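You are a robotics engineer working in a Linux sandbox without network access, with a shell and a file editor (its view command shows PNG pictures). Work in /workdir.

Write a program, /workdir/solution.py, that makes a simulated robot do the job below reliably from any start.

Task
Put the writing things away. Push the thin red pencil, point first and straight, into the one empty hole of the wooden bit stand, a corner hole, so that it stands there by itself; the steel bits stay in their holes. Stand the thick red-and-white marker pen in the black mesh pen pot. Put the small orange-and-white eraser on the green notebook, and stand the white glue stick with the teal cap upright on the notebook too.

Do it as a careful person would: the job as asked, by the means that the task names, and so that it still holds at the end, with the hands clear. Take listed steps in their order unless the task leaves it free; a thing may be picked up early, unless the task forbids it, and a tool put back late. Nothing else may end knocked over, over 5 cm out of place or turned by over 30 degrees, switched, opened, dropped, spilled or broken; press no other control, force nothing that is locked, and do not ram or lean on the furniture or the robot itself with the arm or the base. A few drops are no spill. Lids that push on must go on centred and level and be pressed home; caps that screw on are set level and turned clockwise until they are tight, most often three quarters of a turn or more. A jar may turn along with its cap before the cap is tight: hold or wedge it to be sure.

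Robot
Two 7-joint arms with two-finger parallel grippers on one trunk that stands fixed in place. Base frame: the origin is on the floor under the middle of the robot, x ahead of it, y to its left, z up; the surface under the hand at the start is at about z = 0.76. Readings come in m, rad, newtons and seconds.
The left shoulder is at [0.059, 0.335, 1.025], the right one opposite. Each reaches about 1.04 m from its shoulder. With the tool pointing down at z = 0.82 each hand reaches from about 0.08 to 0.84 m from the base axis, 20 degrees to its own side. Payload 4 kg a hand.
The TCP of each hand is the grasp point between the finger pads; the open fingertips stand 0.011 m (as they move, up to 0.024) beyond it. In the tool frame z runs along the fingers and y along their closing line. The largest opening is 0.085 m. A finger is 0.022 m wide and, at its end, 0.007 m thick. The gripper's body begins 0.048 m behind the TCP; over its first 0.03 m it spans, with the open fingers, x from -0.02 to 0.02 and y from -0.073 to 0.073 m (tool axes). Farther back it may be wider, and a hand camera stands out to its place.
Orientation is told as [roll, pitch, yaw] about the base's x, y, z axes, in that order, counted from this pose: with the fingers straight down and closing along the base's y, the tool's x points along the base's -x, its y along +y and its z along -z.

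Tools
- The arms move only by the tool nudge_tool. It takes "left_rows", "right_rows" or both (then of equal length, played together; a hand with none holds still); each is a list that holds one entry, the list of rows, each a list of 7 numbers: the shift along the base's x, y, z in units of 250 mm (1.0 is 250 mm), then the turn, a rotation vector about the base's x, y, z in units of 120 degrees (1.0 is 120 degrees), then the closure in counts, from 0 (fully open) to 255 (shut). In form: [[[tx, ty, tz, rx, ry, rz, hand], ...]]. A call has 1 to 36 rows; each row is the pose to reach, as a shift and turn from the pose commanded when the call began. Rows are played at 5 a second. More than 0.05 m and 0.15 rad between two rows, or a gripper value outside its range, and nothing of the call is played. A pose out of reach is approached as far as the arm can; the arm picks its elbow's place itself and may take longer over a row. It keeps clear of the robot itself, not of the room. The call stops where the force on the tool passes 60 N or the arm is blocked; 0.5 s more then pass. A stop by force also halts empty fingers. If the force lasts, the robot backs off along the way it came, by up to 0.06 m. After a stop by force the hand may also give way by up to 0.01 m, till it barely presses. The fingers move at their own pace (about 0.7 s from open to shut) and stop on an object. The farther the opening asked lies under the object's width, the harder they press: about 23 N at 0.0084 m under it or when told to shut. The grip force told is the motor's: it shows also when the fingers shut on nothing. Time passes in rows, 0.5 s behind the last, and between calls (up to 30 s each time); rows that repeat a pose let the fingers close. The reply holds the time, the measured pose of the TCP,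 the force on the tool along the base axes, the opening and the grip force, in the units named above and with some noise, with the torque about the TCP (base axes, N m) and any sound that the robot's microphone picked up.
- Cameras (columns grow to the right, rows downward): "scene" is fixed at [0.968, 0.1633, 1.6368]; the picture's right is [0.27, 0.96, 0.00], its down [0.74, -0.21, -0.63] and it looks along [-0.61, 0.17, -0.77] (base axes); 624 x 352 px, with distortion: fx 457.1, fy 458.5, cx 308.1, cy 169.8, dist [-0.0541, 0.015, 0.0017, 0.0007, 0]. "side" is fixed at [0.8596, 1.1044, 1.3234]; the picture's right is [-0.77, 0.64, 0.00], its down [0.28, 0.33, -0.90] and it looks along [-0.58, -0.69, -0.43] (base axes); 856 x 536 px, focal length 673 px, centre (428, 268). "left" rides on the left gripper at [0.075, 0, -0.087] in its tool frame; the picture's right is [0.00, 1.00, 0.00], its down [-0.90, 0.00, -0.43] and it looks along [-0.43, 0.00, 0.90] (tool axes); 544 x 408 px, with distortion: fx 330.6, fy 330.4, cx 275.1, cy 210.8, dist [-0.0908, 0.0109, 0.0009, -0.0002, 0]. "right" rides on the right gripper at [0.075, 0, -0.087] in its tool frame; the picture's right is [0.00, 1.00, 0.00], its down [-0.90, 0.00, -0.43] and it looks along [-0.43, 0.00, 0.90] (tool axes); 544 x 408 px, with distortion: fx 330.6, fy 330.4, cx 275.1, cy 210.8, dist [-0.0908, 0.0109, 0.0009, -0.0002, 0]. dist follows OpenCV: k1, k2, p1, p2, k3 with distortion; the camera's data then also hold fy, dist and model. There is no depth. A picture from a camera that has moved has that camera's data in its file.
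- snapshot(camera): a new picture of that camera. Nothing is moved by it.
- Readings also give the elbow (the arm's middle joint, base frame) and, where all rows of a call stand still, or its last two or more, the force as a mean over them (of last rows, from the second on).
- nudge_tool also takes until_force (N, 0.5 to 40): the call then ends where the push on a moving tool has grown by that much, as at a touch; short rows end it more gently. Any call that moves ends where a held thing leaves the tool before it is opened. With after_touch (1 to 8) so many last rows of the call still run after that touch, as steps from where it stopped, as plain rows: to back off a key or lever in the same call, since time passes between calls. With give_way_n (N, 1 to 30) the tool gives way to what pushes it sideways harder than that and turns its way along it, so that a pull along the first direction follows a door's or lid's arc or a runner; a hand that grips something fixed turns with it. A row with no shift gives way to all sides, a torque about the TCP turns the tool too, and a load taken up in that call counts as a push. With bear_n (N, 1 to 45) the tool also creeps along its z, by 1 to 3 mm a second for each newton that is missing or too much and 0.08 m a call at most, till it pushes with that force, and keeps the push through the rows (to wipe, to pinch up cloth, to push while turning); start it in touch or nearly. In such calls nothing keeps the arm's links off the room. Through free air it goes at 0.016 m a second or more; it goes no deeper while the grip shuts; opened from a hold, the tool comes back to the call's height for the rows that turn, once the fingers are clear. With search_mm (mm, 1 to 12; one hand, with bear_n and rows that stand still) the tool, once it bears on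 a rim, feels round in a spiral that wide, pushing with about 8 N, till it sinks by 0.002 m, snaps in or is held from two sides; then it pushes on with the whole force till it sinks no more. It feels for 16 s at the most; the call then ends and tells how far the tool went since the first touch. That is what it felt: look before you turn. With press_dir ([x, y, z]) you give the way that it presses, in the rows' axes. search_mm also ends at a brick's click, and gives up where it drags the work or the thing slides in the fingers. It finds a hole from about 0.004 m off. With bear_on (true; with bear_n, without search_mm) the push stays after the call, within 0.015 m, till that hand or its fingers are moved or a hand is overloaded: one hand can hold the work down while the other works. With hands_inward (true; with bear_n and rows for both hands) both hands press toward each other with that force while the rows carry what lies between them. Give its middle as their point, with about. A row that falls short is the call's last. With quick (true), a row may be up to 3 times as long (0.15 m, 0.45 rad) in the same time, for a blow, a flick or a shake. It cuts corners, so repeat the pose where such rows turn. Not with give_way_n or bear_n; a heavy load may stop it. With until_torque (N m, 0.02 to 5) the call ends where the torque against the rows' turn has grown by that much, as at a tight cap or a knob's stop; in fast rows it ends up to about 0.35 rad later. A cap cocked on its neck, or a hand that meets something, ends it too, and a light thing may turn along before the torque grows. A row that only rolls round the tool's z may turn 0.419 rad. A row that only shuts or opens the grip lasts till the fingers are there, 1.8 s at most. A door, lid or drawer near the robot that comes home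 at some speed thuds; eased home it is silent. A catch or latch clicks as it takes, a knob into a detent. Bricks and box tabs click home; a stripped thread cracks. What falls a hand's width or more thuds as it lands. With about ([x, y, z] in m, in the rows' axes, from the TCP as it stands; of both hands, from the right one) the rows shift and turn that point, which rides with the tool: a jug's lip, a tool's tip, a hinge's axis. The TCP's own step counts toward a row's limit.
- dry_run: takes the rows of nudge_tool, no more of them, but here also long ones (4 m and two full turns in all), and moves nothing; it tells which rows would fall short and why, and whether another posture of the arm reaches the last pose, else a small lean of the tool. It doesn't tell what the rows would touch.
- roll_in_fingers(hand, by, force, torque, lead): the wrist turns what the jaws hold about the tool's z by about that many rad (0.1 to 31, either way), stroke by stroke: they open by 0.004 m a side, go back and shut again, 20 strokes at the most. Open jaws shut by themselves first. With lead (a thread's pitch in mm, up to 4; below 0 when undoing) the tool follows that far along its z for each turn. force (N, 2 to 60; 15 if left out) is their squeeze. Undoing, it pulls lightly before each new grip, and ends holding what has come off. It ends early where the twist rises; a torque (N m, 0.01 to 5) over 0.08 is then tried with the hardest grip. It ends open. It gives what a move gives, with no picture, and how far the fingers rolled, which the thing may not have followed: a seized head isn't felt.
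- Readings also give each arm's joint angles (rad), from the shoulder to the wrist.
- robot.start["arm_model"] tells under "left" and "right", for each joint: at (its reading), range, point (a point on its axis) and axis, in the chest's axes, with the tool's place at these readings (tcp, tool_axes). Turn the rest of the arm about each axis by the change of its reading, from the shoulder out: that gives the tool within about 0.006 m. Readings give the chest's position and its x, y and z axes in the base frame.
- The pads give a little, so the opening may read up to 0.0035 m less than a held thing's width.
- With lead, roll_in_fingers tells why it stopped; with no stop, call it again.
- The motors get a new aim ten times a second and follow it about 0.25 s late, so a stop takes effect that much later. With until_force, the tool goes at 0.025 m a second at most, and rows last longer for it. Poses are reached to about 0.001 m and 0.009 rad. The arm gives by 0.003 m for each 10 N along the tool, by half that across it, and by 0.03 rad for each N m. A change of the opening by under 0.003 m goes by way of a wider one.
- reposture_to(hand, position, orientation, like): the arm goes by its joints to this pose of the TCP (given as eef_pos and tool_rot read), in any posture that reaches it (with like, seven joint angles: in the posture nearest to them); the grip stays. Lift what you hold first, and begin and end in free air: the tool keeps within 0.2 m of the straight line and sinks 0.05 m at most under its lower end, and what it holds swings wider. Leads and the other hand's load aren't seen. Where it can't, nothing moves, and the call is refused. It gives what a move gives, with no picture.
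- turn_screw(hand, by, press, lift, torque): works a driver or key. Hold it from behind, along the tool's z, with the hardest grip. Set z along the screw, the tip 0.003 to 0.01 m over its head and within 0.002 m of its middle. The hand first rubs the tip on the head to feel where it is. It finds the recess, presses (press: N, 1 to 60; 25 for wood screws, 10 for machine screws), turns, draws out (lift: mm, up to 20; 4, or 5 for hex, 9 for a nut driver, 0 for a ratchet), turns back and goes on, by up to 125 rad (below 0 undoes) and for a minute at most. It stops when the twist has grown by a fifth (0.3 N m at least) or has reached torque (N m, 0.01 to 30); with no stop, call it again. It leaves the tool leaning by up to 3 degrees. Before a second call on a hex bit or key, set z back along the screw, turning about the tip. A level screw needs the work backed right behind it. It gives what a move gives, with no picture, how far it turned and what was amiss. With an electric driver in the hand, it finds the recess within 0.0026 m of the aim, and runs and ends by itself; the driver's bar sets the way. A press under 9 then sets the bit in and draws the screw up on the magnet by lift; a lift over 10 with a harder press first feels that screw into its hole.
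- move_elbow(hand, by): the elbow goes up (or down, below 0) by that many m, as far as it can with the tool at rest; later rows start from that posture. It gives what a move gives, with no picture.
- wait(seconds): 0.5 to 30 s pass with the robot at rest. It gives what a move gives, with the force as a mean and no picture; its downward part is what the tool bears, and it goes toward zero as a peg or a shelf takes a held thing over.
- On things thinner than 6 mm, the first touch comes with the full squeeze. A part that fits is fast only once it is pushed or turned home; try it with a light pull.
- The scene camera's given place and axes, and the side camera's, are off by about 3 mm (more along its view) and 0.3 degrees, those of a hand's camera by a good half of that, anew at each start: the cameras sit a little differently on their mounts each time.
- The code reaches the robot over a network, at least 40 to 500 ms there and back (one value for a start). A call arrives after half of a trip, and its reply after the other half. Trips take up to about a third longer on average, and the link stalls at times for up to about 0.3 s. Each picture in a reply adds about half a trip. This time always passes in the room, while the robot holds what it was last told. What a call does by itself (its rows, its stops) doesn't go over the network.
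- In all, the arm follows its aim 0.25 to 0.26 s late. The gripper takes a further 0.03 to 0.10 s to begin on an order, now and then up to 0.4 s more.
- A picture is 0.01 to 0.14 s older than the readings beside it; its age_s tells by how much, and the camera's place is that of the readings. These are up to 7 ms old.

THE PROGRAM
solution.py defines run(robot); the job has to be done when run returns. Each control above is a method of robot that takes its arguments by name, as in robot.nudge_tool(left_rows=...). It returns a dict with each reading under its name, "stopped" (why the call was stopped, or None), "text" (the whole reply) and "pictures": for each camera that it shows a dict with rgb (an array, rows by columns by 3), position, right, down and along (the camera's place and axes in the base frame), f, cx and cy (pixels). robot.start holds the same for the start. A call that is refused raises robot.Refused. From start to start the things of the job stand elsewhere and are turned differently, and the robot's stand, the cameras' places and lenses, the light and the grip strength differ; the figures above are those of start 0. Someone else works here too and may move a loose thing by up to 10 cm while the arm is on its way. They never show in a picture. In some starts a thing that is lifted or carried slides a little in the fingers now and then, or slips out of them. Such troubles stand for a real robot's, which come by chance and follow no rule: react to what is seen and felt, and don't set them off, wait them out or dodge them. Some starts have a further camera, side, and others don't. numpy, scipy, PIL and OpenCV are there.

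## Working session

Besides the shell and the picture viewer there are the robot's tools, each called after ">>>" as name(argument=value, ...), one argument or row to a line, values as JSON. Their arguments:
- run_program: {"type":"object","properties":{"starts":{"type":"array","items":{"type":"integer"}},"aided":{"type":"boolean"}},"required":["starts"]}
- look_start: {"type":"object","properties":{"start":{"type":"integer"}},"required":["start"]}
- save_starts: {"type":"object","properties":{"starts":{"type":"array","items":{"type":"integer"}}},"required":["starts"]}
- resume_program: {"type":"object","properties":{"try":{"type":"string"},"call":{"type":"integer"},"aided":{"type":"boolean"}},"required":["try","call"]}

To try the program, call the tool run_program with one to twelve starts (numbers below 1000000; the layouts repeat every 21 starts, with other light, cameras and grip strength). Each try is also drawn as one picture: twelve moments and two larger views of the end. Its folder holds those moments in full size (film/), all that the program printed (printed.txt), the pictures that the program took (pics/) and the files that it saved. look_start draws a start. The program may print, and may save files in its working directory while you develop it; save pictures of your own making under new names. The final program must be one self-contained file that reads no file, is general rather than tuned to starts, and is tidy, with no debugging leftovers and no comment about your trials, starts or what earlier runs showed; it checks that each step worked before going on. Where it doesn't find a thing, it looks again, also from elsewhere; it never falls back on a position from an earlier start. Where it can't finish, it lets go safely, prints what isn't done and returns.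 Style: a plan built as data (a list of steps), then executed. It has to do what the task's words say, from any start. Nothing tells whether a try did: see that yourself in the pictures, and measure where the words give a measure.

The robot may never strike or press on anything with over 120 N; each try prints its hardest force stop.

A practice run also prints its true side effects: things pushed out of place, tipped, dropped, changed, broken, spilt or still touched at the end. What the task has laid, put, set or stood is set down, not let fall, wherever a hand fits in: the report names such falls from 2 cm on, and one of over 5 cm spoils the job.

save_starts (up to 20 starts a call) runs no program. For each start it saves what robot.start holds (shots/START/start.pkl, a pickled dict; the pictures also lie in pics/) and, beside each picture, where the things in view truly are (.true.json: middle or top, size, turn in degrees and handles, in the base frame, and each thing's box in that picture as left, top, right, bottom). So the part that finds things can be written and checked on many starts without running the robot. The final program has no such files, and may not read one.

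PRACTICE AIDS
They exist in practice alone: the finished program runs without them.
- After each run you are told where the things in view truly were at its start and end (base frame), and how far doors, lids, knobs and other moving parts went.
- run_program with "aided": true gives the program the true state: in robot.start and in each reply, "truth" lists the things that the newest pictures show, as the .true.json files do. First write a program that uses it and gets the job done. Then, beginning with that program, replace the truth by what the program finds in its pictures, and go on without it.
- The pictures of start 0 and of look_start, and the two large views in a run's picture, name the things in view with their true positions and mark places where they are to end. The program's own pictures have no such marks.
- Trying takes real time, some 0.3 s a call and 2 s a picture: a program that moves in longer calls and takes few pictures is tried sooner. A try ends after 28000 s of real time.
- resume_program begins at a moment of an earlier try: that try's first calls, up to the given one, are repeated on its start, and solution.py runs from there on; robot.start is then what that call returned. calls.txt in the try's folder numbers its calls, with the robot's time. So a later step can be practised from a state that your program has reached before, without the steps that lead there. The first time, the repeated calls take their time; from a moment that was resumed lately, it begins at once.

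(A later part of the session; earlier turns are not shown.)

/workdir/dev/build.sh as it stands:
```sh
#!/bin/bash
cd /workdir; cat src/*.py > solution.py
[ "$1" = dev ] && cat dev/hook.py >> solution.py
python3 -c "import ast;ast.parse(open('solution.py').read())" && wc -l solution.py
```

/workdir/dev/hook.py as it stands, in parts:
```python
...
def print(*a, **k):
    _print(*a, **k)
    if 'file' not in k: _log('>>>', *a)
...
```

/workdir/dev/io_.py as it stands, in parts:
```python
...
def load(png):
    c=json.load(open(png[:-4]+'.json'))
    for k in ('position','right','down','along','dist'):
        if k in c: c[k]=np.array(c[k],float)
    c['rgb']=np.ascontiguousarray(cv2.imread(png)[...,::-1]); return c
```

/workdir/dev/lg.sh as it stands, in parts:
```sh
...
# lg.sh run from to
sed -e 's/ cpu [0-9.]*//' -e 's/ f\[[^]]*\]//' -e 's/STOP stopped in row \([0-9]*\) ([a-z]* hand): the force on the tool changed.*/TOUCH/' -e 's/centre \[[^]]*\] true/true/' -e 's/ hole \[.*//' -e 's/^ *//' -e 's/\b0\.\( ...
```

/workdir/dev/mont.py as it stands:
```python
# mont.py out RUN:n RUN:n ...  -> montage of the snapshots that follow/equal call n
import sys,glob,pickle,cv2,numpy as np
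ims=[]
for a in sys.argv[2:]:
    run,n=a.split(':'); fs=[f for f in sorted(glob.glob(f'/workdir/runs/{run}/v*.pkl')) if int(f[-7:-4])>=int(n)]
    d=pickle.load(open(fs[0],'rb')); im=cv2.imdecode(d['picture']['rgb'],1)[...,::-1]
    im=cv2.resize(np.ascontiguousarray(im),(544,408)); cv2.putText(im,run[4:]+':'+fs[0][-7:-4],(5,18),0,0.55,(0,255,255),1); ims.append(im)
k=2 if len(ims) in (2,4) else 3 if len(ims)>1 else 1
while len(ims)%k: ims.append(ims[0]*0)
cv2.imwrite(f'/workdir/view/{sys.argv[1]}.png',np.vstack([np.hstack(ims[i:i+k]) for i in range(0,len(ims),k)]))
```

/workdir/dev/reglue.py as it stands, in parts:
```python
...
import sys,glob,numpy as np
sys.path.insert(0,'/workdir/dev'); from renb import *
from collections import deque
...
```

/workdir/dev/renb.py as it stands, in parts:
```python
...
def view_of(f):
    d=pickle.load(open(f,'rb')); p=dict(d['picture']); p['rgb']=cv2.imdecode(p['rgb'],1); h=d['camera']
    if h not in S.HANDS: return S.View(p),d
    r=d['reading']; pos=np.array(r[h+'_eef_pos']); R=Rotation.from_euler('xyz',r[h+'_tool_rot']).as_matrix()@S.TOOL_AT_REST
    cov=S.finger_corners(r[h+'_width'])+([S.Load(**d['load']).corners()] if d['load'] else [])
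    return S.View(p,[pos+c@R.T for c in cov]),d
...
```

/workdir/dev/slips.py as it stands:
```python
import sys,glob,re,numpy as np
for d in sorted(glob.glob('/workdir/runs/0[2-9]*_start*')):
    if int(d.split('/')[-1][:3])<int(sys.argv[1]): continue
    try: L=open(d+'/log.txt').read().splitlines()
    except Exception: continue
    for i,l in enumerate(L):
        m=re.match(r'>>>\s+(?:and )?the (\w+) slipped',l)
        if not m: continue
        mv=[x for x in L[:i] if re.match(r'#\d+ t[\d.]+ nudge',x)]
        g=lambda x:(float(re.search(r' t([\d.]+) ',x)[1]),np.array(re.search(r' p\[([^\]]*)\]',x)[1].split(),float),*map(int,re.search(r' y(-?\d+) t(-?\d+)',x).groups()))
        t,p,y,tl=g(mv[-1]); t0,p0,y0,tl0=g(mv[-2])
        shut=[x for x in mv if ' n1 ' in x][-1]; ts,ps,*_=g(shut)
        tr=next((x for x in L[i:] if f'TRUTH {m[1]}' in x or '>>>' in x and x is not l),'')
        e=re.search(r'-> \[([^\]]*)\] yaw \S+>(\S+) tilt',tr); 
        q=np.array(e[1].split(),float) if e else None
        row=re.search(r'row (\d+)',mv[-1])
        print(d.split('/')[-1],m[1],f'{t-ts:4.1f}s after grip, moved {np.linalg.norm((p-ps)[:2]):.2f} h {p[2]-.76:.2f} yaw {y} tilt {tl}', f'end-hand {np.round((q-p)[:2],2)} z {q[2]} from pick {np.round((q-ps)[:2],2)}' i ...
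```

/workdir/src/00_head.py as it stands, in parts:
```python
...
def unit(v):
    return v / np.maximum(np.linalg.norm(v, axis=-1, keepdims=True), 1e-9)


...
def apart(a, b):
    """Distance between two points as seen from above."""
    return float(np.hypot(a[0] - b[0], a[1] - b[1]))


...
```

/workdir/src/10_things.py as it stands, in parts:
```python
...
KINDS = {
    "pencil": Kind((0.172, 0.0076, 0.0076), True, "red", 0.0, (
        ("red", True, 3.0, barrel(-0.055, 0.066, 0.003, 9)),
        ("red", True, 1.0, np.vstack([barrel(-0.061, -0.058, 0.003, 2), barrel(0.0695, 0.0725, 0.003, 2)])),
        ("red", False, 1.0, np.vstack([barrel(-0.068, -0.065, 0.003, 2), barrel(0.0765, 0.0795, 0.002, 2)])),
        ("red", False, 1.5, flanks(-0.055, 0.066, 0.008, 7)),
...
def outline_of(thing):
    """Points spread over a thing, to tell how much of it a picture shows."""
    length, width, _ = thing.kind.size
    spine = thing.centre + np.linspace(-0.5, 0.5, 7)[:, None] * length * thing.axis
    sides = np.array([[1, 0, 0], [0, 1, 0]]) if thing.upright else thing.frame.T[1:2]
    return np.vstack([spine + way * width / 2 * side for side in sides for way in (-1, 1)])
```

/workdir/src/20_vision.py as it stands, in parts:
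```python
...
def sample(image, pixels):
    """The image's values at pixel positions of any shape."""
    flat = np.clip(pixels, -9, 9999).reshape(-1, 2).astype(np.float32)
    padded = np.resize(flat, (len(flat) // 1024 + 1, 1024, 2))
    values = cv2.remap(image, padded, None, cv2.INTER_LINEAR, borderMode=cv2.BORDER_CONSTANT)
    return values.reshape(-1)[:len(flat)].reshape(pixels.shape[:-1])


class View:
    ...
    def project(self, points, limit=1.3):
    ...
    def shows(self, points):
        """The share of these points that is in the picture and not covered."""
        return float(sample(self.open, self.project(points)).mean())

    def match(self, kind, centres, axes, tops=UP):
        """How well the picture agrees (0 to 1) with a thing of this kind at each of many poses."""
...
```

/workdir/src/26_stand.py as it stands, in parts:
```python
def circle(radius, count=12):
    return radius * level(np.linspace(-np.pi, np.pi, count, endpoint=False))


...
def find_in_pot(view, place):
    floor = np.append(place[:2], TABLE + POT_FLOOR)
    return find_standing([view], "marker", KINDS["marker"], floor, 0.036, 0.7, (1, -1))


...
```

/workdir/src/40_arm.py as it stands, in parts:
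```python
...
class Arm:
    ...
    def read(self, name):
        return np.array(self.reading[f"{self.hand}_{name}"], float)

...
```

View /workdir/view/g.png

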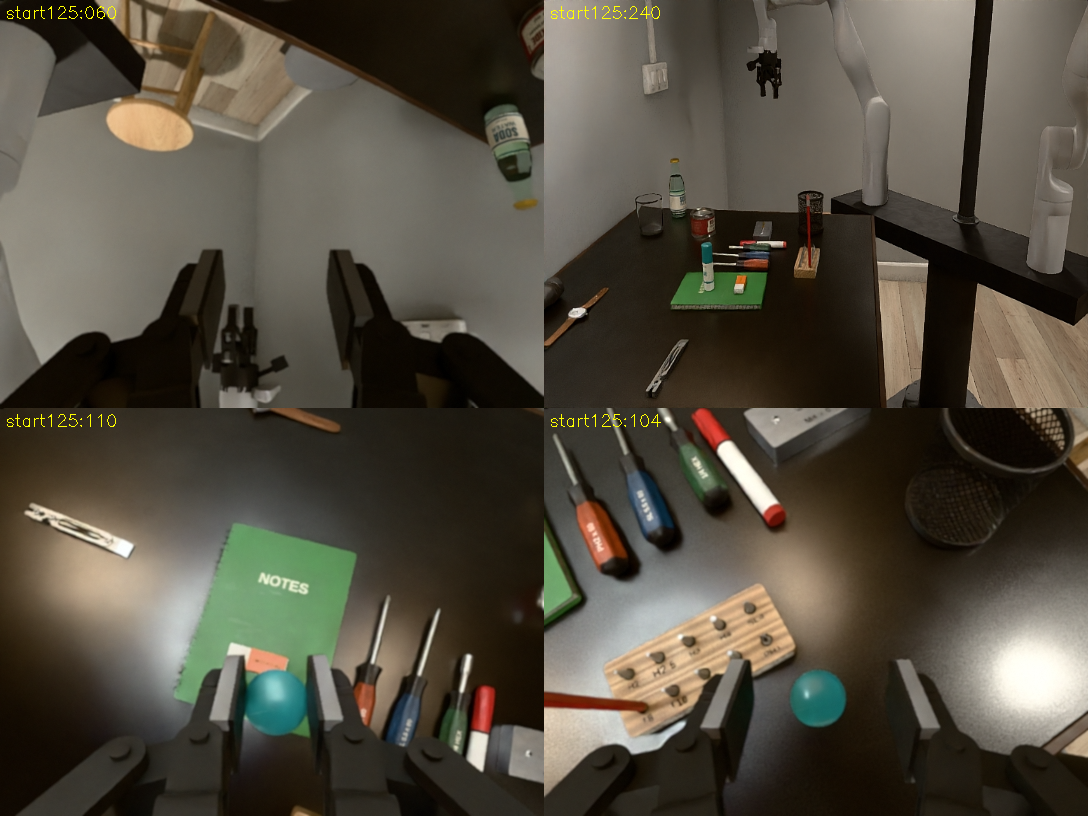

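```bash
cd /workdir && awk '/^#5[0-9] /{p=1} /^#80 /{p=0} p' runs/041_start35/log.txt | grep -v -E 'best_route|snap' | cut -c1-150; echo; python3 dev/slips.py 38
```

```text
#50 t64.5 nudge l n14 p[0.6535 0.1932 0.8800] y-36 t19 w0.0441 f[-0.7 -0.1 0.1] q[0.2 1.5 -0.5 0.7 0.8]
#51 t67.7 nudge l n13 p[0.6120 0.1612 0.8151] y45 t26 w0.0441 f[0.1 0.5 -0.6] q[1.0 1.6 -0.6 0.7 -0.8]
    see marker 0.97 [0.653 0.193] err [2 -5 0] -0.4
    best_grip left [0.62 0.16 0.79 0.78 0.45] w0.018 cost 21.7 cpu 0.0
#53 t69.9 nudge l n7 uf p[0.6152 0.1553 0.7885] y45 t26 w0.0441 f[0.7 0.1 -0.3] q[1.0 1.6 -0.6 0.7 -0.8]
#54 t71.1 nudge l n1 p[0.6154 0.1553 0.7884] y45 t26 w0.0204 f[-0.4 0.1 -0.3] q[1.0 1.6 -0.6 0.7 -0.8]
#55 t72.5 nudge l n4 p[0.6151 0.1558 0.8289] y44 t26 w0.0204 f[-0.8 0.0 0.1] q[1.0 1.5 -0.6 0.8 -0.8]
#57 t74.9 nudge l n16 p[0.5504 0.0819 0.9623] y63 t-9 w0.0001 f[0.5 0.3 1.0] q[0.9 1.3 -0.7 1.5 -1.0] STOP stopped in row 8 (left hand): the held thin
>>>   the marker slipped out of the fingers
#58 t76.1 nudge l n1 p[0.5505 0.0818 0.9615] y63 t-9 w0.0297 f[-0.2 -0.3 -0.3] q[0.9 1.3 -0.7 1.5 -1.0]
#59 t77.7 nudge l n5 p[0.5491 0.0824 1.0320] y63 t-9 w0.0297 f[-0.5 0.6 0.6] q[1.0 1.1 -0.7 1.6 -1.1]
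      TRUTH marker [0.651 0.198 0.769] -> [0.547 0.119 0.768] yaw -135.0->-125.0 tilt 36 z [0.755, 0.782]
    see marker 0.90 [0.551 0.114] err [4 -5 1] -1.0
    best_grip left [0.59 0.16 0.79 -2.20 0.79] w0.018 cost 5.2 cpu 0.0
#62 t81.9 nudge l n15 p[0.5922 0.1558 0.9502] y-40 t18 w0.044 f[0.2 -0.3 -0.6] q[0.5 1.6 -0.5 0.9 0.9]
#63 t85.2 nudge l n14 p[0.6235 0.2153 0.8810] y-126 t40 w0.044 f[-1.1 -0.8 0.7] q[-0.0 0.7 -0.5 1.7 2.3]
    see marker 0.98 [0.547 0.119] err [0 -0 1] -0.8
    best_grip left [0.58 0.17 0.79 -2.20 0.79] w0.018 cost 5.2 cpu 0.0
#66 t87.3 nudge l n5 p[0.5820 0.1670 0.8159] y-126 t45 w0.044 f[0.2 -0.1 0.7] q[-0.0 1.0 -0.6 1.6 2.4]
    see marker 0.93 [0.547 0.119] err [0 0 1] -0.6
    best_grip left [0.58 0.17 0.79 -2.19 0.79] w0.018 cost 5.2 cpu 0.0
#68 t89.5 nudge l n7 uf p[0.5819 0.1675 0.7860] y-125 t45 w0.044 f[0.1 0.2 0.3] q[-0.0 1.0 -0.6 1.5 2.4]
#69 t90.6 nudge l n1 p[0.5821 0.1677 0.7864] y-126 t45 w0.0169 f[0.1 -0.1 0.3] q[-0.0 1.0 -0.6 1.5 2.4]
#70 t92.0 nudge l n4 p[0.5822 0.1678 0.8265] y-125 t45 w0.0169 f[1.3 -0.6 -0.2] q[-0.0 1.0 -0.6 1.6 2.4]
#72 t96.4 nudge l n16 p[0.4984 -0.0083 0.9610] y-17 t14 w0.0002 f[-0.3 0.0 -0.1] q[1.0 1.5 -0.6 1.0 0.1] STOP stopped in row 16 (left hand): the held 
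>>>   the marker slipped out of the fingers
#73 t97.6 nudge l n1 p[0.4985 -0.0082 0.9610] y-17 t14 w0.0299 f[-0.2 0.0 0.3] q[1.0 1.5 -0.6 1.0 0.1]
#74 t99.2 nudge l n5 p[0.4979 -0.0078 1.0318] y-17 t14 w0.0299 f[0.9 0.3 0.3] q[1.1 1.4 -0.5 1.2 0.0]
      TRUTH marker [0.547 0.119 0.768] -> [0.268 0.145 0.009] yaw -125.0->-45.0 tilt 0 z [0.0, 0.018]
#79 t101.5 nudge l n5 p[0.4450 0.0066 1.0792] y-15 t12 w0.0299 f[-0.2 0.4 0.3] q[1.1 1.4 -0.4 1.3 -0.1]

038_start119 pencil  5.6s after grip, moved 0.05 h 0.21 yaw -127 tilt -5 end-hand [-0.03 -0.01] z 0.764 from pick [ 0.   -0.04]
038_start120 marker  1.4s after grip, moved 0.00 h 0.07 yaw 47 tilt 26 stayed
038_start120 marker  3.8s after grip, moved 0.08 h 0.20 yaw 56 tilt -3 end-hand [ 0.03 -0.07] z 0.768 from pick [-0.05 -0.04]
038_start125 marker  3.7s after grip, moved 0.06 h 0.20 yaw 54 tilt 11 end-hand [0.07 0.07] z 0.769 from pick [0.01 0.03]
038_start125 glue  4.3s after grip, moved 0.24 h 0.25 yaw -26 tilt 40 end-hand [ 0.05 -0.04] z 0.786 from pick [ 0.29 -0.06]
039_start125 marker  1.4s after grip, moved 0.00 h 0.07 yaw 44 tilt 45 end-hand [-0.06 -0.22] z 0.968 from pick [-0.06 -0.22]
039_start130 marker  4.6s after grip, moved 0.14 h 0.25 yaw 45 tilt -7 end-hand [-0.14  0.1 ] z 0.008 from pick [-0.24  0.  ]
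040_start119 marker  1.6s after grip, moved 0.00 h 0.07 yaw 44 tilt 26 end-hand [0.04 0.04] z 0.769 from pick [0.04 0.04]
040_start120 pencil  1.6s after grip, moved 0.00 h 0.07 yaw -135 tilt 45 end-hand [-0.04 -0.04] z 0.764 from pick [-0.04 -0.04]
040_start120 pencil  4.2s after grip, moved 0.02 h 0.21 yaw -123 tilt 2 end-hand [-0.03  0.02] z 0.764 from pick [-0.01  0.01]
040_start120 pencil  4.0s after grip, moved 0.04 h 0.16 yaw -122 tilt 10 end-hand [-0.    0.03] z 0.764 from pick [-0.01 -0.01]
040_start125 pencil  4.6s after grip, moved 0.18 h 0.36 yaw -174 tilt -23 end-hand [ 0.19 -0.05] z 0.764 from pick [0.04 0.05]
040_start130 marker  4.0s after grip, moved 0.06 h 0.21 yaw 51 tilt 7 end-hand [0.08 0.04] z 0.77 from pick [0.02 0.03]
040_start130 marker  3.9s after grip, moved 0.04 h 0.22 yaw 49 tilt 11 end-hand [0.06 0.06] z 0.77 from pick [0.03 0.03]
040_start130 eraser 10.7s after grip, moved 0.48 h 0.05 yaw -22 tilt 34 end-hand [ 0.01 -0.  ] z 0.779 from pick [ 0.03 -0.48]
040_start35 marker  5.4s after grip, moved 0.23 h 0.21 yaw 75 tilt -64 end-hand [-0.03 -0.16] z 0.769 from pick [-0.19 -0.32]
040_start35 eraser  8.5s after grip, moved 0.29 h 0.05 yaw -52 tilt 34 end-hand [-0.01 -0.02] z 0.779 from pick [ 0.1  -0.29]
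040_start4 pencil  4.3s after grip, moved 0.07 h 0.21 yaw -132 tilt 7 end-hand [-0.01  0.02] z 0.764 from pick [-0.02 -0.05]
040_start4 marker  4.0s after grip, moved 0.06 h 0.22 yaw 50 tilt 4 end-hand [0.04 0.01] z 0.77 from pick [-0.02 -0.01]
040_start4 marker  4.3s after grip, moved 0.10 h 0.23 yaw 58 tilt -5 end-hand [-0.05 -0.01] z 0.77 from pick [-0.06 -0.1 ]
040_start4 eraser  4.7s after grip, moved 0.30 h 0.20 yaw 1 tilt 34 end-hand [0.04 0.16] z 0.766 from pick [-0.01 -0.14]
040_start53 marker  1.4s after grip, moved 0.00 h 0.07 yaw -84 tilt 45 end-hand [ 0.01 -0.06] z 0.769 from pick [ 0.01 -0.06]
040_start53 glue  5.3s after grip, moved 0.44 h 0.27 yaw 4 tilt 20 end-hand [-0.03 -0.13] z 0.773 from pick [0.17 0.27]
040_start54 marker  8.8s after grip, moved 0.38 h 0.27 yaw 75 tilt -44 end-hand [-0.   -0.02] z 0.827 from pick [ 0.11 -0.38]
040_start54 eraser  4.5s after grip, moved 0.31 h 0.23 yaw 30 tilt 17 end-hand [-0.09  0.12] z 0.766 from pick [ 0.1  -0.11]
040_start7 eraser  4.4s after grip, moved 0.16 h 0.19 yaw -37 tilt 49 end-hand [ 0.01 -0.  ] z 0.766 from pick [-0.1  -0.12]
041_start120 marker  1.4s after grip, moved 0.00 h 0.07 yaw 44 tilt 26 end-hand [-0.   -0.17] z 0.915 from pick [-0.   -0.17]
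041_start125 marker  8.3s after grip, moved 0.35 h 0.25 yaw 75 tilt -45 end-hand [ 0.19 -0.01] z 0.77 from pick [ 0.03 -0.32]
041_start125 eraser  4.2s after grip, moved 0.22 h 0.22 yaw -25 tilt 33 end-hand [0.02 0.14] z 0.766 from pick [ 0.04 -0.08]
041_start125 glue  1.3s after grip, moved 0.00 h 0.07 yaw 31 tilt 17 end-hand [0.   0.04] z 0.773 from pick [0.   0.04]
041_start35 marker  3.8s after grip, moved 0.10 h 0.20 yaw 63 tilt -9 end-hand [-0.    0.04] z 0.768 from pick [-0.07 -0.04]
041_start35 marker  5.8s after grip, moved 0.19 h 0.20 yaw -17 tilt 14 end-hand [-0.23  0.15] z 0.009 from pick [-0.31 -0.02]
041_start4 eraser  4.7s after grip, moved 0.36 h 0.21 yaw -6 tilt 34 end-hand [0.03 0.17] z 0.766 from pick [-0.03 -0.18]
041_start4 eraser  4.4s after grip, moved 0.23 h 0.22 yaw -17 tilt 33 end-hand [0.03 0.15] z 0.766 from pick [-0.01 -0.08]
041_start53 marker  3.6s after grip, moved 0.06 h 0.18 yaw 74 tilt 30 end-hand [0.04 0.08] z 0.769 from pick [-0.    0.03]
041_start54 pencil  4.2s after grip, moved 0.07 h 0.20 yaw -60 tilt 28 end-hand [-0.05 -0.09] z 0.764 from pick [ 0.   -0.04]
041_start54 marker  5.5s after grip, moved 0.22 h 0.30 yaw -2 tilt -2 end-hand [-0.03  0.01] z 0.769 from pick [-0.05 -0.21]
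041_start54 marker 15.8s after grip, moved 0.47 h 0.20 yaw 75 tilt -45 end-hand [-0.01 -0.03] z 0.831 from pick [ 0.01 -0.5 ]
041_start7 glue  5.4s after grip, moved 0.37 h 0.25 yaw 5 tilt 21 end-hand [-0.2  -0.12] z 0.773 from pick [0.14 0.04]
```

```bash
cd /workdir && awk '/^#75 /{p=1} /^#142 /{p=0} p' runs/041_start54/log.txt | grep -v -E 'snap' | sed -e 's/ cpu [0-9.]*//' -e 's/ f\[[^]]*\]//' | cut -c1-210 | head -75
```

```text
#75 t103.8 nudge l n14 p[0.3044 0.4918 1.0631] y-2 t-2 w0.0 q[-1.6 1.8 -0.1 1.4 0.7] heard=thud
>>>   the marker slipped out of the fingers
#76 t105.0 nudge l n1 p[0.3044 0.4918 1.0631] y-2 t-2 w0.0299 q[-1.6 1.8 -0.1 1.4 0.7]
      TRUTH marker [0.320 0.650 0.769] -> [0.273 0.498 0.769] yaw -90.0->-8.0 tilt 0 z [0.76, 0.778]
    see marker 0.98 [0.273 0.500] err [-0 2 0] 0.3
    best_grip left [0.21 0.51 0.79 -0.13 0.79] w0.018 cost 119.3
    best_route to [0.26 0.50 0.98 0.26 0.00] cost 0.6
#79 t107.5 nudge l n5 p[0.2569 0.4940 0.9768] y15 t0 w0.0299 q[-1.7 2.1 0.1 1.0 0.4]
    see marker 0.98 [0.272 0.500] err [-1 2 0] -0.6
    best_grip left [0.33 0.49 0.79 2.99 0.79] w0.018 cost 114.1
    best_grip left [0.27 0.50 0.79 -0.15 0.00] w0.018 cost 5.7
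    best_route to [0.25 0.50 0.94 -0.15 0.00] cost 0.8
#82 t110.3 nudge l n6 p[0.2489 0.5038 0.9351] y-9 t0 w0.0438 q[-1.8 2.2 -0.2 0.9 1.2]
    see marker 0.98 [0.272 0.500] err [-1 2 0] -0.8
    best_grip left [0.27 0.50 0.79 -0.15 0.00] w0.018 cost 5.7
    best_route to [0.27 0.50 0.82 -0.15 0.00] cost 3.2
#85 t113.0 nudge l n6 p[0.2725 0.5000 0.8157] y-9 t-0 w0.0438 q[-2.0 2.4 -0.9 0.7 1.9]
    see marker 0.91 [0.272 0.500] err [-1 2 0] -0.6
    best_grip left [0.27 0.50 0.79 -0.15 0.00] w0.018 cost 5.7
#87 t115.4 nudge l n7 uf p[0.2722 0.5012 0.7860] y-9 t-0 w0.0438 q[-1.9 2.4 -1.2 0.8 2.2]
#88 t116.7 nudge l n1 p[0.2726 0.5016 0.7865] y-9 t0 w0.0169 q[-1.9 2.4 -1.2 0.8 2.2]
#89 t118.1 nudge l n4 p[0.2721 0.5017 0.8257] y-9 t-0 w0.0169 q[-1.8 2.3 -1.0 0.9 2.0]
    best_grip left [0.32 0.71 0.79 -1.56 0.79] w0.018 cost 6.3
    best_grip left [0.29 0.70 0.79 -1.04 0.79] w0.018 cost 4.6
    best_grip left [0.27 0.68 0.79 -0.51 0.79] w0.018 cost 4.1
    best_grip left [0.26 0.65 0.79 0.01 0.79] w0.018 cost 5.9
    best_grip left [0.37 0.68 0.79 -2.61 0.61] w0.018 cost 9.1
    best_grip left [0.35 0.70 0.79 -2.08 0.61] w0.018 cost 11.0
    best_grip left [0.32 0.71 0.79 -1.56 0.79] w0.018 cost 6.3
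    best_grip left [0.29 0.70 0.79 -1.04 0.79] w0.018 cost 4.6
    best_grip left [0.27 0.68 0.79 -0.51 0.79] w0.018 cost 4.1
    best_grip left [0.26 0.65 0.79 0.01 0.79] w0.018 cost 5.9
    best_grip left [0.37 0.68 0.79 -2.61 0.61] w0.018 cost 9.1
    best_grip left [0.35 0.70 0.79 -2.08 0.61] w0.018 cost 11.0
    best_route to [0.32 0.65 0.83 -1.56 0.00] cost 2.6
#90 dry 'left hand would fall short: row 26, 27, 28, 29, 30, 31, 32, 33, 34, 35, 36 (row 26: joint 1, 7 at its end (1 is at the shoulder); short by 0.006 m and 0.035 rad; another posture of the arm reaches the 
#91 t122.0 nudge l n11 p[0.3408 0.5559 1.1541] y-9 t0 w0.0169 q[-1.4 1.4 -0.5 1.8 1.5]
#92 reposture_to REFUSED it found no way there; nothing moved
    best_route to [0.32 0.65 0.83 -1.56 0.00] cost 2.8
#92 dry 'left hand would fall short: row 20, 21, 22, 23, 24, 25, 26, 27, 28, 29, 30, 31, 32, 33, 34, 35, 36 (row 20: joint 1 at its end (1 is at the shoulder); short by 0.006 m and 0.017 rad; another posture of
    best_route to [0.32 0.65 0.83 1.58 0.00] cost 3.3
#93 dry 'left hand would fall short: row 21, 22, 23, 24, 25, 26, 27, 28, 29, 30, 31, 32, 33, 34, 35, 36 (row 21: joint 1 at its end (1 is at the shoulder); short by 0.01 m and 0.052 rad; another posture of the 
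    best_route to [0.32 0.65 0.83 -1.56 0.00] cost 2.8
#94 dry 'left hand would fall short: row 20, 21, 22, 23, 24, 25, 26, 27, 28, 29, 30, 31, 32, 33, 34, 35, 36 (row 20: joint 1 at its end (1 is at the shoulder); short by 0.006 m and 0.017 rad; another posture of
    best_route to [0.32 0.65 0.83 1.58 0.00] cost 3.3
#95 dry 'left hand would fall short: row 21, 22, 23, 24, 25, 26, 27, 28, 29, 30, 31, 32, 33, 34, 35, 36 (row 21: joint 1 at its end (1 is at the shoulder); short by 0.01 m and 0.052 rad; another posture of the 
>>>   the left arm finds no way there
    best_route to [0.27 0.50 0.83 -0.15 0.00] cost 4.1
#97 t127.1 nudge l n11 p[0.2716 0.5012 0.8277] y-9 t1 w0.0169 q[-1.8 2.4 -1.0 0.9 2.0]
#98 t131.2 nudge l n20 uf p[0.2718 0.5017 0.7866] y-9 t1 w0.0169 q[-1.9 2.4 -1.2 0.9 2.2] STOP stopped in row 17 (left hand): the force on the tool changed by as much as was asked; the commanded pose now l
    see marker 1.00 [0.272 0.502] err [-1 4 0] -0.9
#99 t132.4 nudge l n1 p[0.2718 0.5017 0.7866] y-9 t1 w0.0376 q[-1.9 2.4 -1.2 0.9 2.2]
#100 t133.9 nudge l n4 p[0.2723 0.5014 0.8168] y-9 t0 w0.0376 q[-1.8 2.4 -1.0 0.9 2.1]
    best_grip left [0.21 0.51 0.79 -0.16 0.79] w0.018 cost 118.5
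    best_route to [0.26 0.50 0.98 0.26 0.00] cost 1.1
#102 t136.4 nudge l n7 p[0.2572 0.4974 0.9747] y15 t-0 w0.0376 q[-1.2 2.1 -0.6 1.4 1.4]
    see marker 0.98 [0.273 0.501] err [-0 1 0] 0.2
    best_grip left [0.21 0.51 0.79 -0.15 0.79] w0.018 cost 118.6
    best_grip left [0.27 0.50 0.79 -0.15 0.00] w0.018 cost 5.6
    best_route to [0.25 0.50 0.94 -0.15 0.00] cost 0.7
#105 t139.1 nudge l n6 p[0.2491 0.5055 0.9363] y-9 t0 w0.0443 q[-1.4 2.2 -0.6 1.1 1.8]
    see marker 0.98 [0.273 0.502] err [0 2 0] 0.2
    best_grip left [0.27 0.50 0.79 -0.15 0.00] w0.018 cost 5.5
    best_route to [0.27 0.50 0.82 -0.15 0.00] cost 3.0
#108 t141.7 nudge l n6 p[0.2732 0.5030 0.8156] y-9 t-0 w0.0443 q[-1.8 2.3 -1.0 0.9 2.0]
    see marker 0.91 [0.271 0.502] err [-2 2 0] 0.2
    best_grip left [0.27 0.50 0.79 -0.15 0.00] w0.018 cost 5.6
#110 t144.2 nudge l n7 uf p[0.2723 0.5021 0.7859] y-8 t-0 w0.0443 q[-1.9 2.4 -1.2 0.9 2.2]
#111 t145.5 nudge l n1 p[0.2723 0.5021 0.7860] y-8 t-0 w0.0164 q[-1.9 2.4 -1.2 0.9 2.2]
#112 t146.9 nudge l n4 p[0.2719 0.5019 0.8269] y-8 t-0 w0.0164 q[-1.8 2.3 -1.0 0.9 2.0]
    best_grip left [0.32 0.71 0.79 -1.56 0.79] w0.018 cost 6.3
    best_grip left [0.29 0.70 0.79 -1.04 0.79] w0.018 cost 4.6
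    best_grip left [0.27 0.68 0.79 -0.51 0.79] w0.018 cost 4.1
    best_grip left [0.26 0.65 0.79 0.01 0.79] w0.018 cost 5.9
    best_grip left [0.37 0.68 0.79 -2.61 0.61] w0.018 cost 9.1
```

```bash
cd /workdir && grep -n 'TRUTH eraser' runs/04[01]_start*/log.txt | grep -v 'tilt 0 ' | cut -c1-170 | head -20; cat > dev/crop.py <<'E'
# crop.py out name RUN:n ...  -> crops round a thing's true place
import sys; sys.path.insert(0,'/workdir/dev'); from renb import *
ims=[]
for a in sys.argv[3:]:
    run,n=a.split(':'); f=[f for f in sorted(glob.glob(f'/workdir/runs/{run}/v*.pkl')) if int(f[-7:-4])>=int(n)][0]
    v,d=view_of(f); c=v.project(np.array(d['truth'][sys.argv[2]]['centre'],float))
    im=cv2.getRectSubPix(v.rgb,(150,150),tuple(map(float,c)))[...,::-1]; im=cv2.resize(np.ascontiguousarray(im),(300,300),interpolation=cv2.INTER_CUBIC)
    cv2.putText(im,run[4:]+':'+f[-7:-4],(5,18),0,0.5,(0,255,255),1); ims.append(im)
while len(ims)%4: ims.append(ims[0]*0)
cv2.imwrite(f'/workdir/view/{sys.argv[1]}.png',np.vstack([np.hstack(ims[i:i+4]) for i in range(0,len(ims),4)]))
E
grep -n -B1 'see eraser' runs/041_start4/log.txt | grep -E 'snap|TRUTH' | cut -c1-120
```

```text
runs/040_start125/log.txt:135:      TRUTH eraser [0.706 0.245 0.766] -> [0.721 0.004 0.966] yaw 24.0->-24.0 tilt 1 z [0.96, 0.972]
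runs/040_start7/log.txt:159:      TRUTH eraser [0.818 0.311 0.766] -> [0.827 0.237 0.962] yaw 143.0->173.0 tilt 1 z [0.956, 0.968]
runs/041_start130/log.txt:140:      TRUTH eraser [0.843 0.456 0.766] -> [0.770 -0.002 0.965] yaw -116.0->159.0 tilt 2 z [0.958, 0.972]
runs/041_start19/log.txt:207:      TRUTH eraser [0.616 0.153 0.766] -> [0.758 0.070 0.964] yaw 51.0->13.0 tilt 1 z [0.958, 0.97]
runs/041_start4/log.txt:160:      TRUTH eraser [0.808 0.269 0.766] -> [0.789 0.185 0.766] yaw -154.0->152.0 tilt 180 z [0.76, 0.772]
runs/041_start4/log.txt:179:      TRUTH eraser [0.789 0.185 0.766] -> [0.768 0.011 0.966] yaw 152.0->159.0 tilt 180 z [0.96, 0.972]
runs/041_start4/log.txt:188:      TRUTH eraser [0.768 0.011 0.966] -> [0.866 -0.037 0.779] yaw 159.0->160.0 tilt 180 z [0.773, 0.785]
121-#64 snap left
126-#67 snap left
138-      TRUTH eraser [0.843 0.456 0.766] -> [0.808 0.269 0.766] yaw -116.0->-154.0 tilt 0 z [0.76, 0.772]
143-#78 snap left
148-#81 snap left
160-      TRUTH eraser [0.808 0.269 0.766] -> [0.789 0.185 0.766] yaw -154.0->152.0 tilt 180 z [0.76, 0.772]
165-#92 snap left
170-#95 snap left
188-      TRUTH eraser [0.768 0.011 0.966] -> [0.866 -0.037 0.779] yaw 159.0->160.0 tilt 180 z [0.773, 0.785]
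```

```bash
cd /workdir && python3 dev/crop.py g eraser 041_start4:64 041_start4:67 041_start4:78 041_start4:81 041_start4:92 041_start4:95 041_start125:63 041_start125:66; tail -12 runs/041_start4/log.txt | cut -c1-120; python3 - <<'E'
import json,glob
for f in glob.glob('/workdir/shots/4/pics/*left*.true.json')+glob.glob('/workdir/shots/4/pics/*scene*.true.json'):
    d=json.load(open(f)); d=d if isinstance(d,list) else d.get('things',d)
    for t in d:
        if 'eraser' in t['name']: print(t)
E
```

```text
      TRUTH glue [0.815 0.052 0.980] -> [0.917 0.016 0.821] yaw -10.0->-8.0 tilt 0 z [0.773, 0.87]
    see glue 0.86 [0.919 0.018] up err [2 2 0]
    best_route to [0.23 0.78 1.05 -1.05 0.00] cost 6.5 cpu 0.2
#127 t186.6 nudge l n26 p[0.2302 0.7810 1.0547] y-60 t-0 w0.0453 f[0.2 0.5 -0.1] q[-0.2 1.3 0.1 1.4 2.2]
#128 snap scene
#129 snap side
    find_in_hole 0.85 lean [0.008 -0.027] err [5 2 1] cpu 0.0
    see pencil 0.85 [0.634 0.047] up err [5 2 1]
    find_in_pot 0.58 [-0.05 -0.20 0.98] err [10 19 0] cpu 0.0
    see marker 0.58 [0.412 -0.186] up err [1 0 0]
    see eraser 0.77 [0.877 -0.031] err [11 6 -0] 13.6
    see glue 0.92 [0.925 0.020] up err [8 4 0]
{'name': 'eraser', 'centre': [0.843, 0.456, 0.766], 'size': [0.062, 0.022, 0.012], 'yaw': -116.0, 'tilt': 0, 'foot_top_z': [0.76, 0.772]}
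{'name': 'eraser', 'centre': [0.843, 0.456, 0.766], 'size': [0.062, 0.022, 0.012], 'yaw': -116.0, 'tilt': 0, 'foot_top_z': [0.76, 0.772], 'box': [366, 105, 374, 117]}
```

View /workdir/view/g.png

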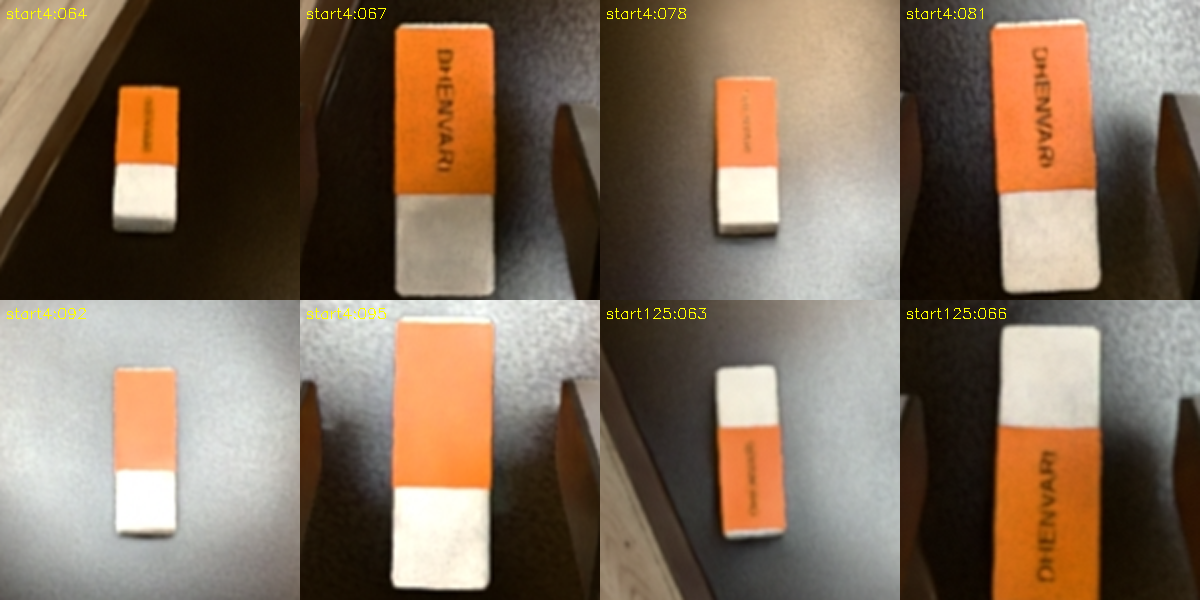

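```bash
cd /workdir && dev/build.sh >/dev/null && cat > dev/potstat.py <<'E'
# scores of find_in_pot on recorded pictures with the pot in view: full vs empty
import sys; sys.path.insert(0,'/workdir/dev'); from renb import *
out=[]
for run in sorted(sum([glob.glob(f'/workdir/runs/{g}_start*') for g in sys.argv[1:]],[])):
    for f in sorted(glob.glob(f'{run}/v*.pkl')):
        d=pickle.load(open(f,'rb')); T=d['truth']
        if 'pot' not in T or 'marker' not in T or (d['load'] and d['load']['name']=='marker'): continue
        p=np.array(T['pot']['centre'],float); m=np.array(T['marker']['centre'],float)
        if m[2]>0.85: continue
        v,d=view_of(f)
        sh=v.shows(np.vstack([p+S.circle(0.03,6)+z*S.UP for z in (0.05,0.09)]))
        if sh<0.3: continue
        fit=S.find_in_pot(v,p); full=S.apart(p,m)<0.04 and m[2]>0.8
        out.append((f[14:],d['camera'],full,sh,fit.score,np.linalg.norm(v.eye-p),v.shows(S.outline_of(fit)),np.linalg.norm(fit.centre-m)))
pickle.dump(out,open('/workdir/dev/potstat.pkl','wb'))
for cam in ('hand','scene','side'):
  for full in (True,False):
    r=[o for o in out if (o[1]==cam or cam=='hand' and o[1] in S.HANDS) and o[2]==full and o[3]>0.95]
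    if r: print(cam,'full' if full else 'empty',len(r),np.round(np.percentile([o[4] for o in r],[0,5,25,50,75,95,100]),2))
E
time python3 dev/potstat.py 038 039 040 041
```

```text
hand full 48 [0.64 0.67 0.72 0.77 0.8  0.84 0.87]
hand empty 25 [0.2  0.21 0.27 0.3  0.48 0.59 0.62]
scene full 49 [0.46 0.51 0.61 0.65 0.7  0.83 0.86]
scene empty 36 [0.18 0.18 0.22 0.23 0.25 0.27 0.28]
side full 49 [0.2  0.53 0.65 0.74 0.78 0.82 0.9 ]
side empty 36 [0.21 0.21 0.23 0.26 0.27 0.52 0.59]
real	0m45.817s
user	0m41.543s
sys	0m2.485s
```

```bash
cd /workdir && grep -h -A1 -E '^#[0-9]+ snap (left|right)' runs/0{38,39,40,41}_*/log.txt >/dev/null; python3 - <<'E'
import glob,re,numpy as np
s=[]
for f in glob.glob('/workdir/runs/0[34]*_start*/log.txt'):
    if int(f.split('/')[-2][:3])<38: continue
    L=open(f).read().splitlines(); cam=None; first=True
    for l in L:
        m=re.match(r'#\d+ snap (\w+)',l)
        if m: cam=m[1]
        m=re.match(r'\s+find_in_pot ([\d.]+)',l)
        if m and first: s.append(float(m[1])); first=False
print(np.sort(s))
E
cat > dev/slide.py <<'E'
# how far held things are from where the program thinks (tool frame), from the truth beside each picture
import sys; sys.path.insert(0,'/workdir/dev'); from renb import *
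for run in sorted(sum([glob.glob(f'/workdir/runs/{g}_start*') for g in sys.argv[1:]],[])):
    prev=None; o=[]
    for f in sorted(glob.glob(f'{run}/v*.pkl')):
        d=pickle.load(open(f,'rb')); T=d['truth']; h=d['camera']; l=d['load']
        if l and h in S.HANDS and prev and prev.get(l['name'],{}).get('centre')!=T[l['name']]['centre']:
            r=d['reading']; pos=np.array(r[h+'_eef_pos']); R=Rotation.from_euler('xyz',r[h+'_tool_rot']).as_matrix()@S.TOOL_AT_REST
            e=np.array(T[l['name']]['centre'])-(pos+R@l['centre'])
            if np.linalg.norm(e)>0.009 and np.linalg.norm(e)<0.1: o.append(f"{f[-7:-4]} {l['name']} {np.round(e*1e3).astype(int)} tilt {T[l['name']]['tilt']}")
        prev=T
    if o: print(run[14:],'; '.join(o[:4]))
E
python3 dev/slide.py 036 037 038 039 040 041
```

```text
[0.62 0.64 0.64 0.65 0.66 0.68 0.7  0.72 0.72 0.73 0.74 0.74 0.74 0.75
 0.76 0.76 0.76 0.77 0.77 0.77 0.77 0.77 0.77 0.77 0.77 0.78 0.78 0.78
 0.78 0.78 0.79 0.79 0.79 0.79 0.8  0.8  0.8  0.8  0.81 0.81 0.83 0.83
 0.9 ]
036_start45 037 pencil [ 2 -2 10] tilt 88; 078 pencil [ 0  0 10] tilt 90
036_start7 203 glue [ 1 -1 13] tilt 0
038_start121 034 pencil [-17 -17   0] tilt 108
039_start125 109 glue [  2   0 -17] tilt 1; 112 glue [  2  -1 -17] tilt 1; 115 glue [  2   0 -17] tilt 1
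041_start125 110 glue [  0  -1 -40] tilt 1; 113 glue [  1   0 -40] tilt 0; 116 glue [  1   0 -40] tilt 0; 122 glue [ -1   1 -40] tilt 2
```

```bash
cd /workdir && python3 - <<'E'
import pickle,numpy as np
o=pickle.load(open('dev/potstat.pkl','rb'))
f=lambda r:f"{r[0]} {r[1]} sh{r[3]:.2f} score {r[4]:.2f} dist {r[5]:.2f} fitshown {r[6]:.2f} err {r[7]:.3f}"
print('EMPTY'); [print(f(r)) for r in sorted([r for r in o if not r[2]],key=lambda r:-r[4])[:14]]
print('FULL hand'); [print(f(r)) for r in sorted([r for r in o if r[2] and r[1] in('left','right')],key=lambda r:r[4])[:14]]
E
```

```text
EMPTY
038_start116/v041.pkl left sh0.33 score 0.63 dist 0.52 fitshown 0.04 err 0.479
038_start111/v038.pkl left sh0.38 score 0.63 dist 0.59 fitshown 0.15 err 0.502
040_start35/v076.pkl left sh1.00 score 0.62 dist 0.37 fitshown 0.18 err 0.094
041_start35/v060.pkl left sh0.33 score 0.62 dist 0.51 fitshown 0.00 err 0.354
041_start35/v075.pkl left sh0.42 score 0.62 dist 0.42 fitshown 0.07 err 0.859
038_start120/v043.pkl left sh0.32 score 0.61 dist 0.39 fitshown 0.07 err 0.450
039_start141/v044.pkl left sh0.33 score 0.60 dist 0.39 fitshown 0.07 err 0.450
039_start141/v045.pkl left sh0.33 score 0.60 dist 0.39 fitshown 0.07 err 0.450
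041_start120/v050.pkl left sh0.33 score 0.60 dist 0.39 fitshown 0.07 err 0.453
041_start53/v040.pkl left sh0.50 score 0.60 dist 0.56 fitshown 0.10 err 0.551
041_start35/v211.pkl right sh1.00 score 0.59 dist 0.43 fitshown 0.61 err 0.852
041_start35/v183.pkl right sh1.00 score 0.59 dist 0.42 fitshown 0.60 err 0.853
041_start125/v080.pkl side sh1.00 score 0.59 dist 1.48 fitshown 1.00 err 0.210
041_start15/v041.pkl left sh0.33 score 0.59 dist 0.39 fitshown 0.10 err 0.440
FULL hand
041_start19/v122.pkl left sh0.88 score 0.53 dist 0.23 fitshown 1.00 err 0.017
041_start54/v163.pkl left sh0.75 score 0.63 dist 0.26 fitshown 0.36 err 0.014
038_start122/v070.pkl left sh1.00 score 0.64 dist 0.26 fitshown 0.52 err 0.054
039_start141/v064.pkl left sh1.00 score 0.65 dist 0.23 fitshown 0.71 err 0.018
039_start136/v089.pkl right sh1.00 score 0.67 dist 0.22 fitshown 0.75 err 0.062
039_start145/v087.pkl left sh0.83 score 0.67 dist 0.23 fitshown 0.79 err 0.066
039_start135/v074.pkl left sh1.00 score 0.67 dist 0.26 fitshown 0.86 err 0.007
040_start54/v185.pkl left sh0.33 score 0.67 dist 0.22 fitshown 0.39 err 0.074
041_start19/v098.pkl left sh1.00 score 0.67 dist 0.26 fitshown 0.89 err 0.006
038_start108/v066.pkl left sh1.00 score 0.68 dist 0.26 fitshown 1.00 err 0.029
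040_start125/v083.pkl left sh0.75 score 0.68 dist 0.36 fitshown 0.82 err 0.011
038_start108/v089.pkl right sh0.75 score 0.68 dist 0.33 fitshown 0.89 err 0.002
041_start53/v072.pkl left sh1.00 score 0.69 dist 0.26 fitshown 0.86 err 0.007
041_start3/v087.pkl right sh0.75 score 0.69 dist 0.30 fitshown 1.00 err 0.013
```

```bash
cd /workdir && python3 dev/mont.py g 038_start122:70 039_start141:64 039_start136:89 041_start19:122 038_start108:66 041_start54:163
```

```text
(no output)
```

View /workdir/view/g.png

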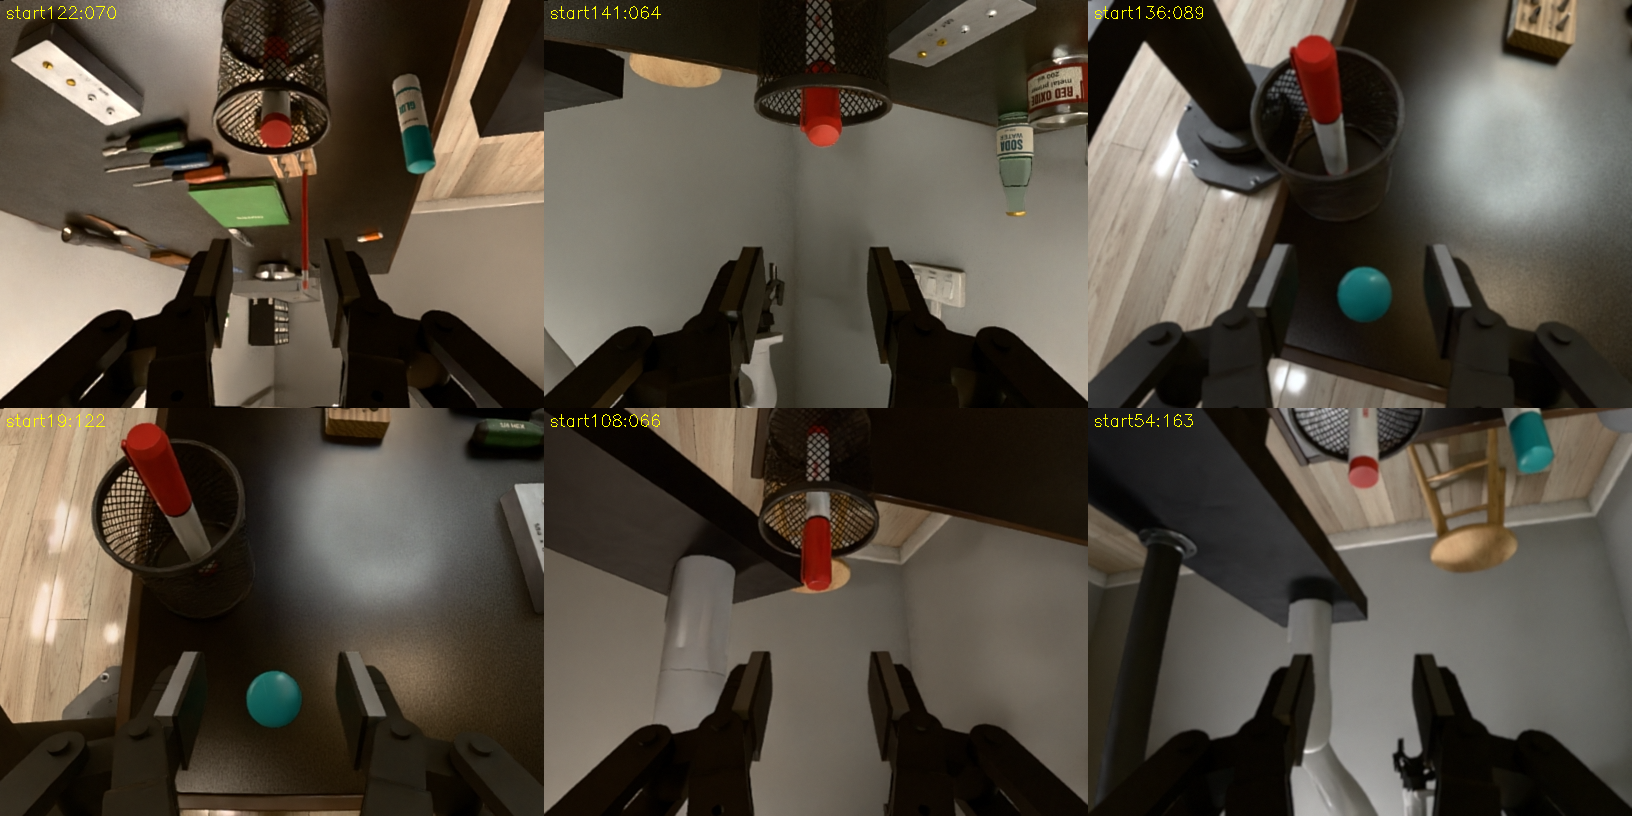

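```bash
cd /workdir && python3 - <<'E'
import sys; sys.path.insert(0,'/workdir/dev'); from renb import *
for f in ('041_start19/v122','039_start136/v089','038_start108/v066','038_start108/v089','041_start3/v087'):
    v,d=view_of(f'/workdir/runs/{f}.pkl'); T=d['truth']; p=np.array(T['pot']['centre'],float)
    fit=S.find_in_pot(v,p); print(f,round(fit.score,2),fit.centre.round(3),fit.axis.round(2),T['marker']['centre'],T['marker']['tilt'],p)
    k=S.KINDS['marker']; top=S.unit(v.eye-fit.centre-fit.axis*((v.eye-fit.centre)@fit.axis)); F=np.stack([fit.axis,np.cross(top,fit.axis),top])
    print('   ',[(c,w,round(float(S.sample(v.colour[c],v.project(fit.centre+pts@F)).mean()),2)) for c,w,_,pts in k.patches])
v,d=view_of('/workdir/runs/041_start19/v122.pkl'); print(v.rgb[45,75],cv2.cvtColor(v.rgb[45:46,75:76].astype(np.float32)/255,cv2.COLOR_RGB2HSV), v.rgb[80,160],v.rgb[130,190])
E
```

```text
041_start19/v122 0.53 [ 0.411 -0.064  0.831] [-0.07 -0.17  0.98] [0.403, -0.079, 0.831] 90 [ 0.4   -0.081  0.809]
    [('red', True, 1.0), ('white', True, 0.13), ('red', True, 0.0), ('red', False, 0.0), ('white', False, 0.0)]
039_start136/v089 0.67 [ 0.435 -0.302  0.824] [ 0.39 -0.27 -0.88] [0.472, -0.351, 0.831] 90 [ 0.476 -0.353  0.809]
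    [('red', True, 0.67), ('white', True, 0.4), ('red', True, 0.0), ('red', False, 0.17), ('white', False, 0.34)]
038_start108/v066 0.68 [ 0.337 -0.208  0.824] [-0.25 -0.42  0.88] [0.351, -0.183, 0.831] 90 [ 0.354 -0.182  0.809]
    [('red', True, 0.83), ('white', True, 0.28), ('red', True, 1.0), ('red', False, 0.0), ('white', False, 0.03)]
038_start108/v089 0.68 [ 0.351 -0.182  0.832] [-0.04  0.04  1.  ] [0.351, -0.183, 0.831] 90 [ 0.354 -0.182  0.809]
    [('red', True, 0.94), ('white', True, 0.25), ('red', True, 0.94), ('red', False, 0.0), ('white', False, 0.03)]
041_start3/v087 0.69 [ 0.35  -0.19   0.831] [0.14 0.12 0.98] [0.356, -0.179, 0.831] 90 [ 0.354 -0.182  0.809]
    [('red', True, 1.0), ('white', True, 0.36), ('red', True, 0.25), ('red', False, 0.17), ('white', False, 0.06)]
[207 184 150] [[[35.789455    0.27536225  0.8117647 ]]] [89  9  2] [84 73 58]
```

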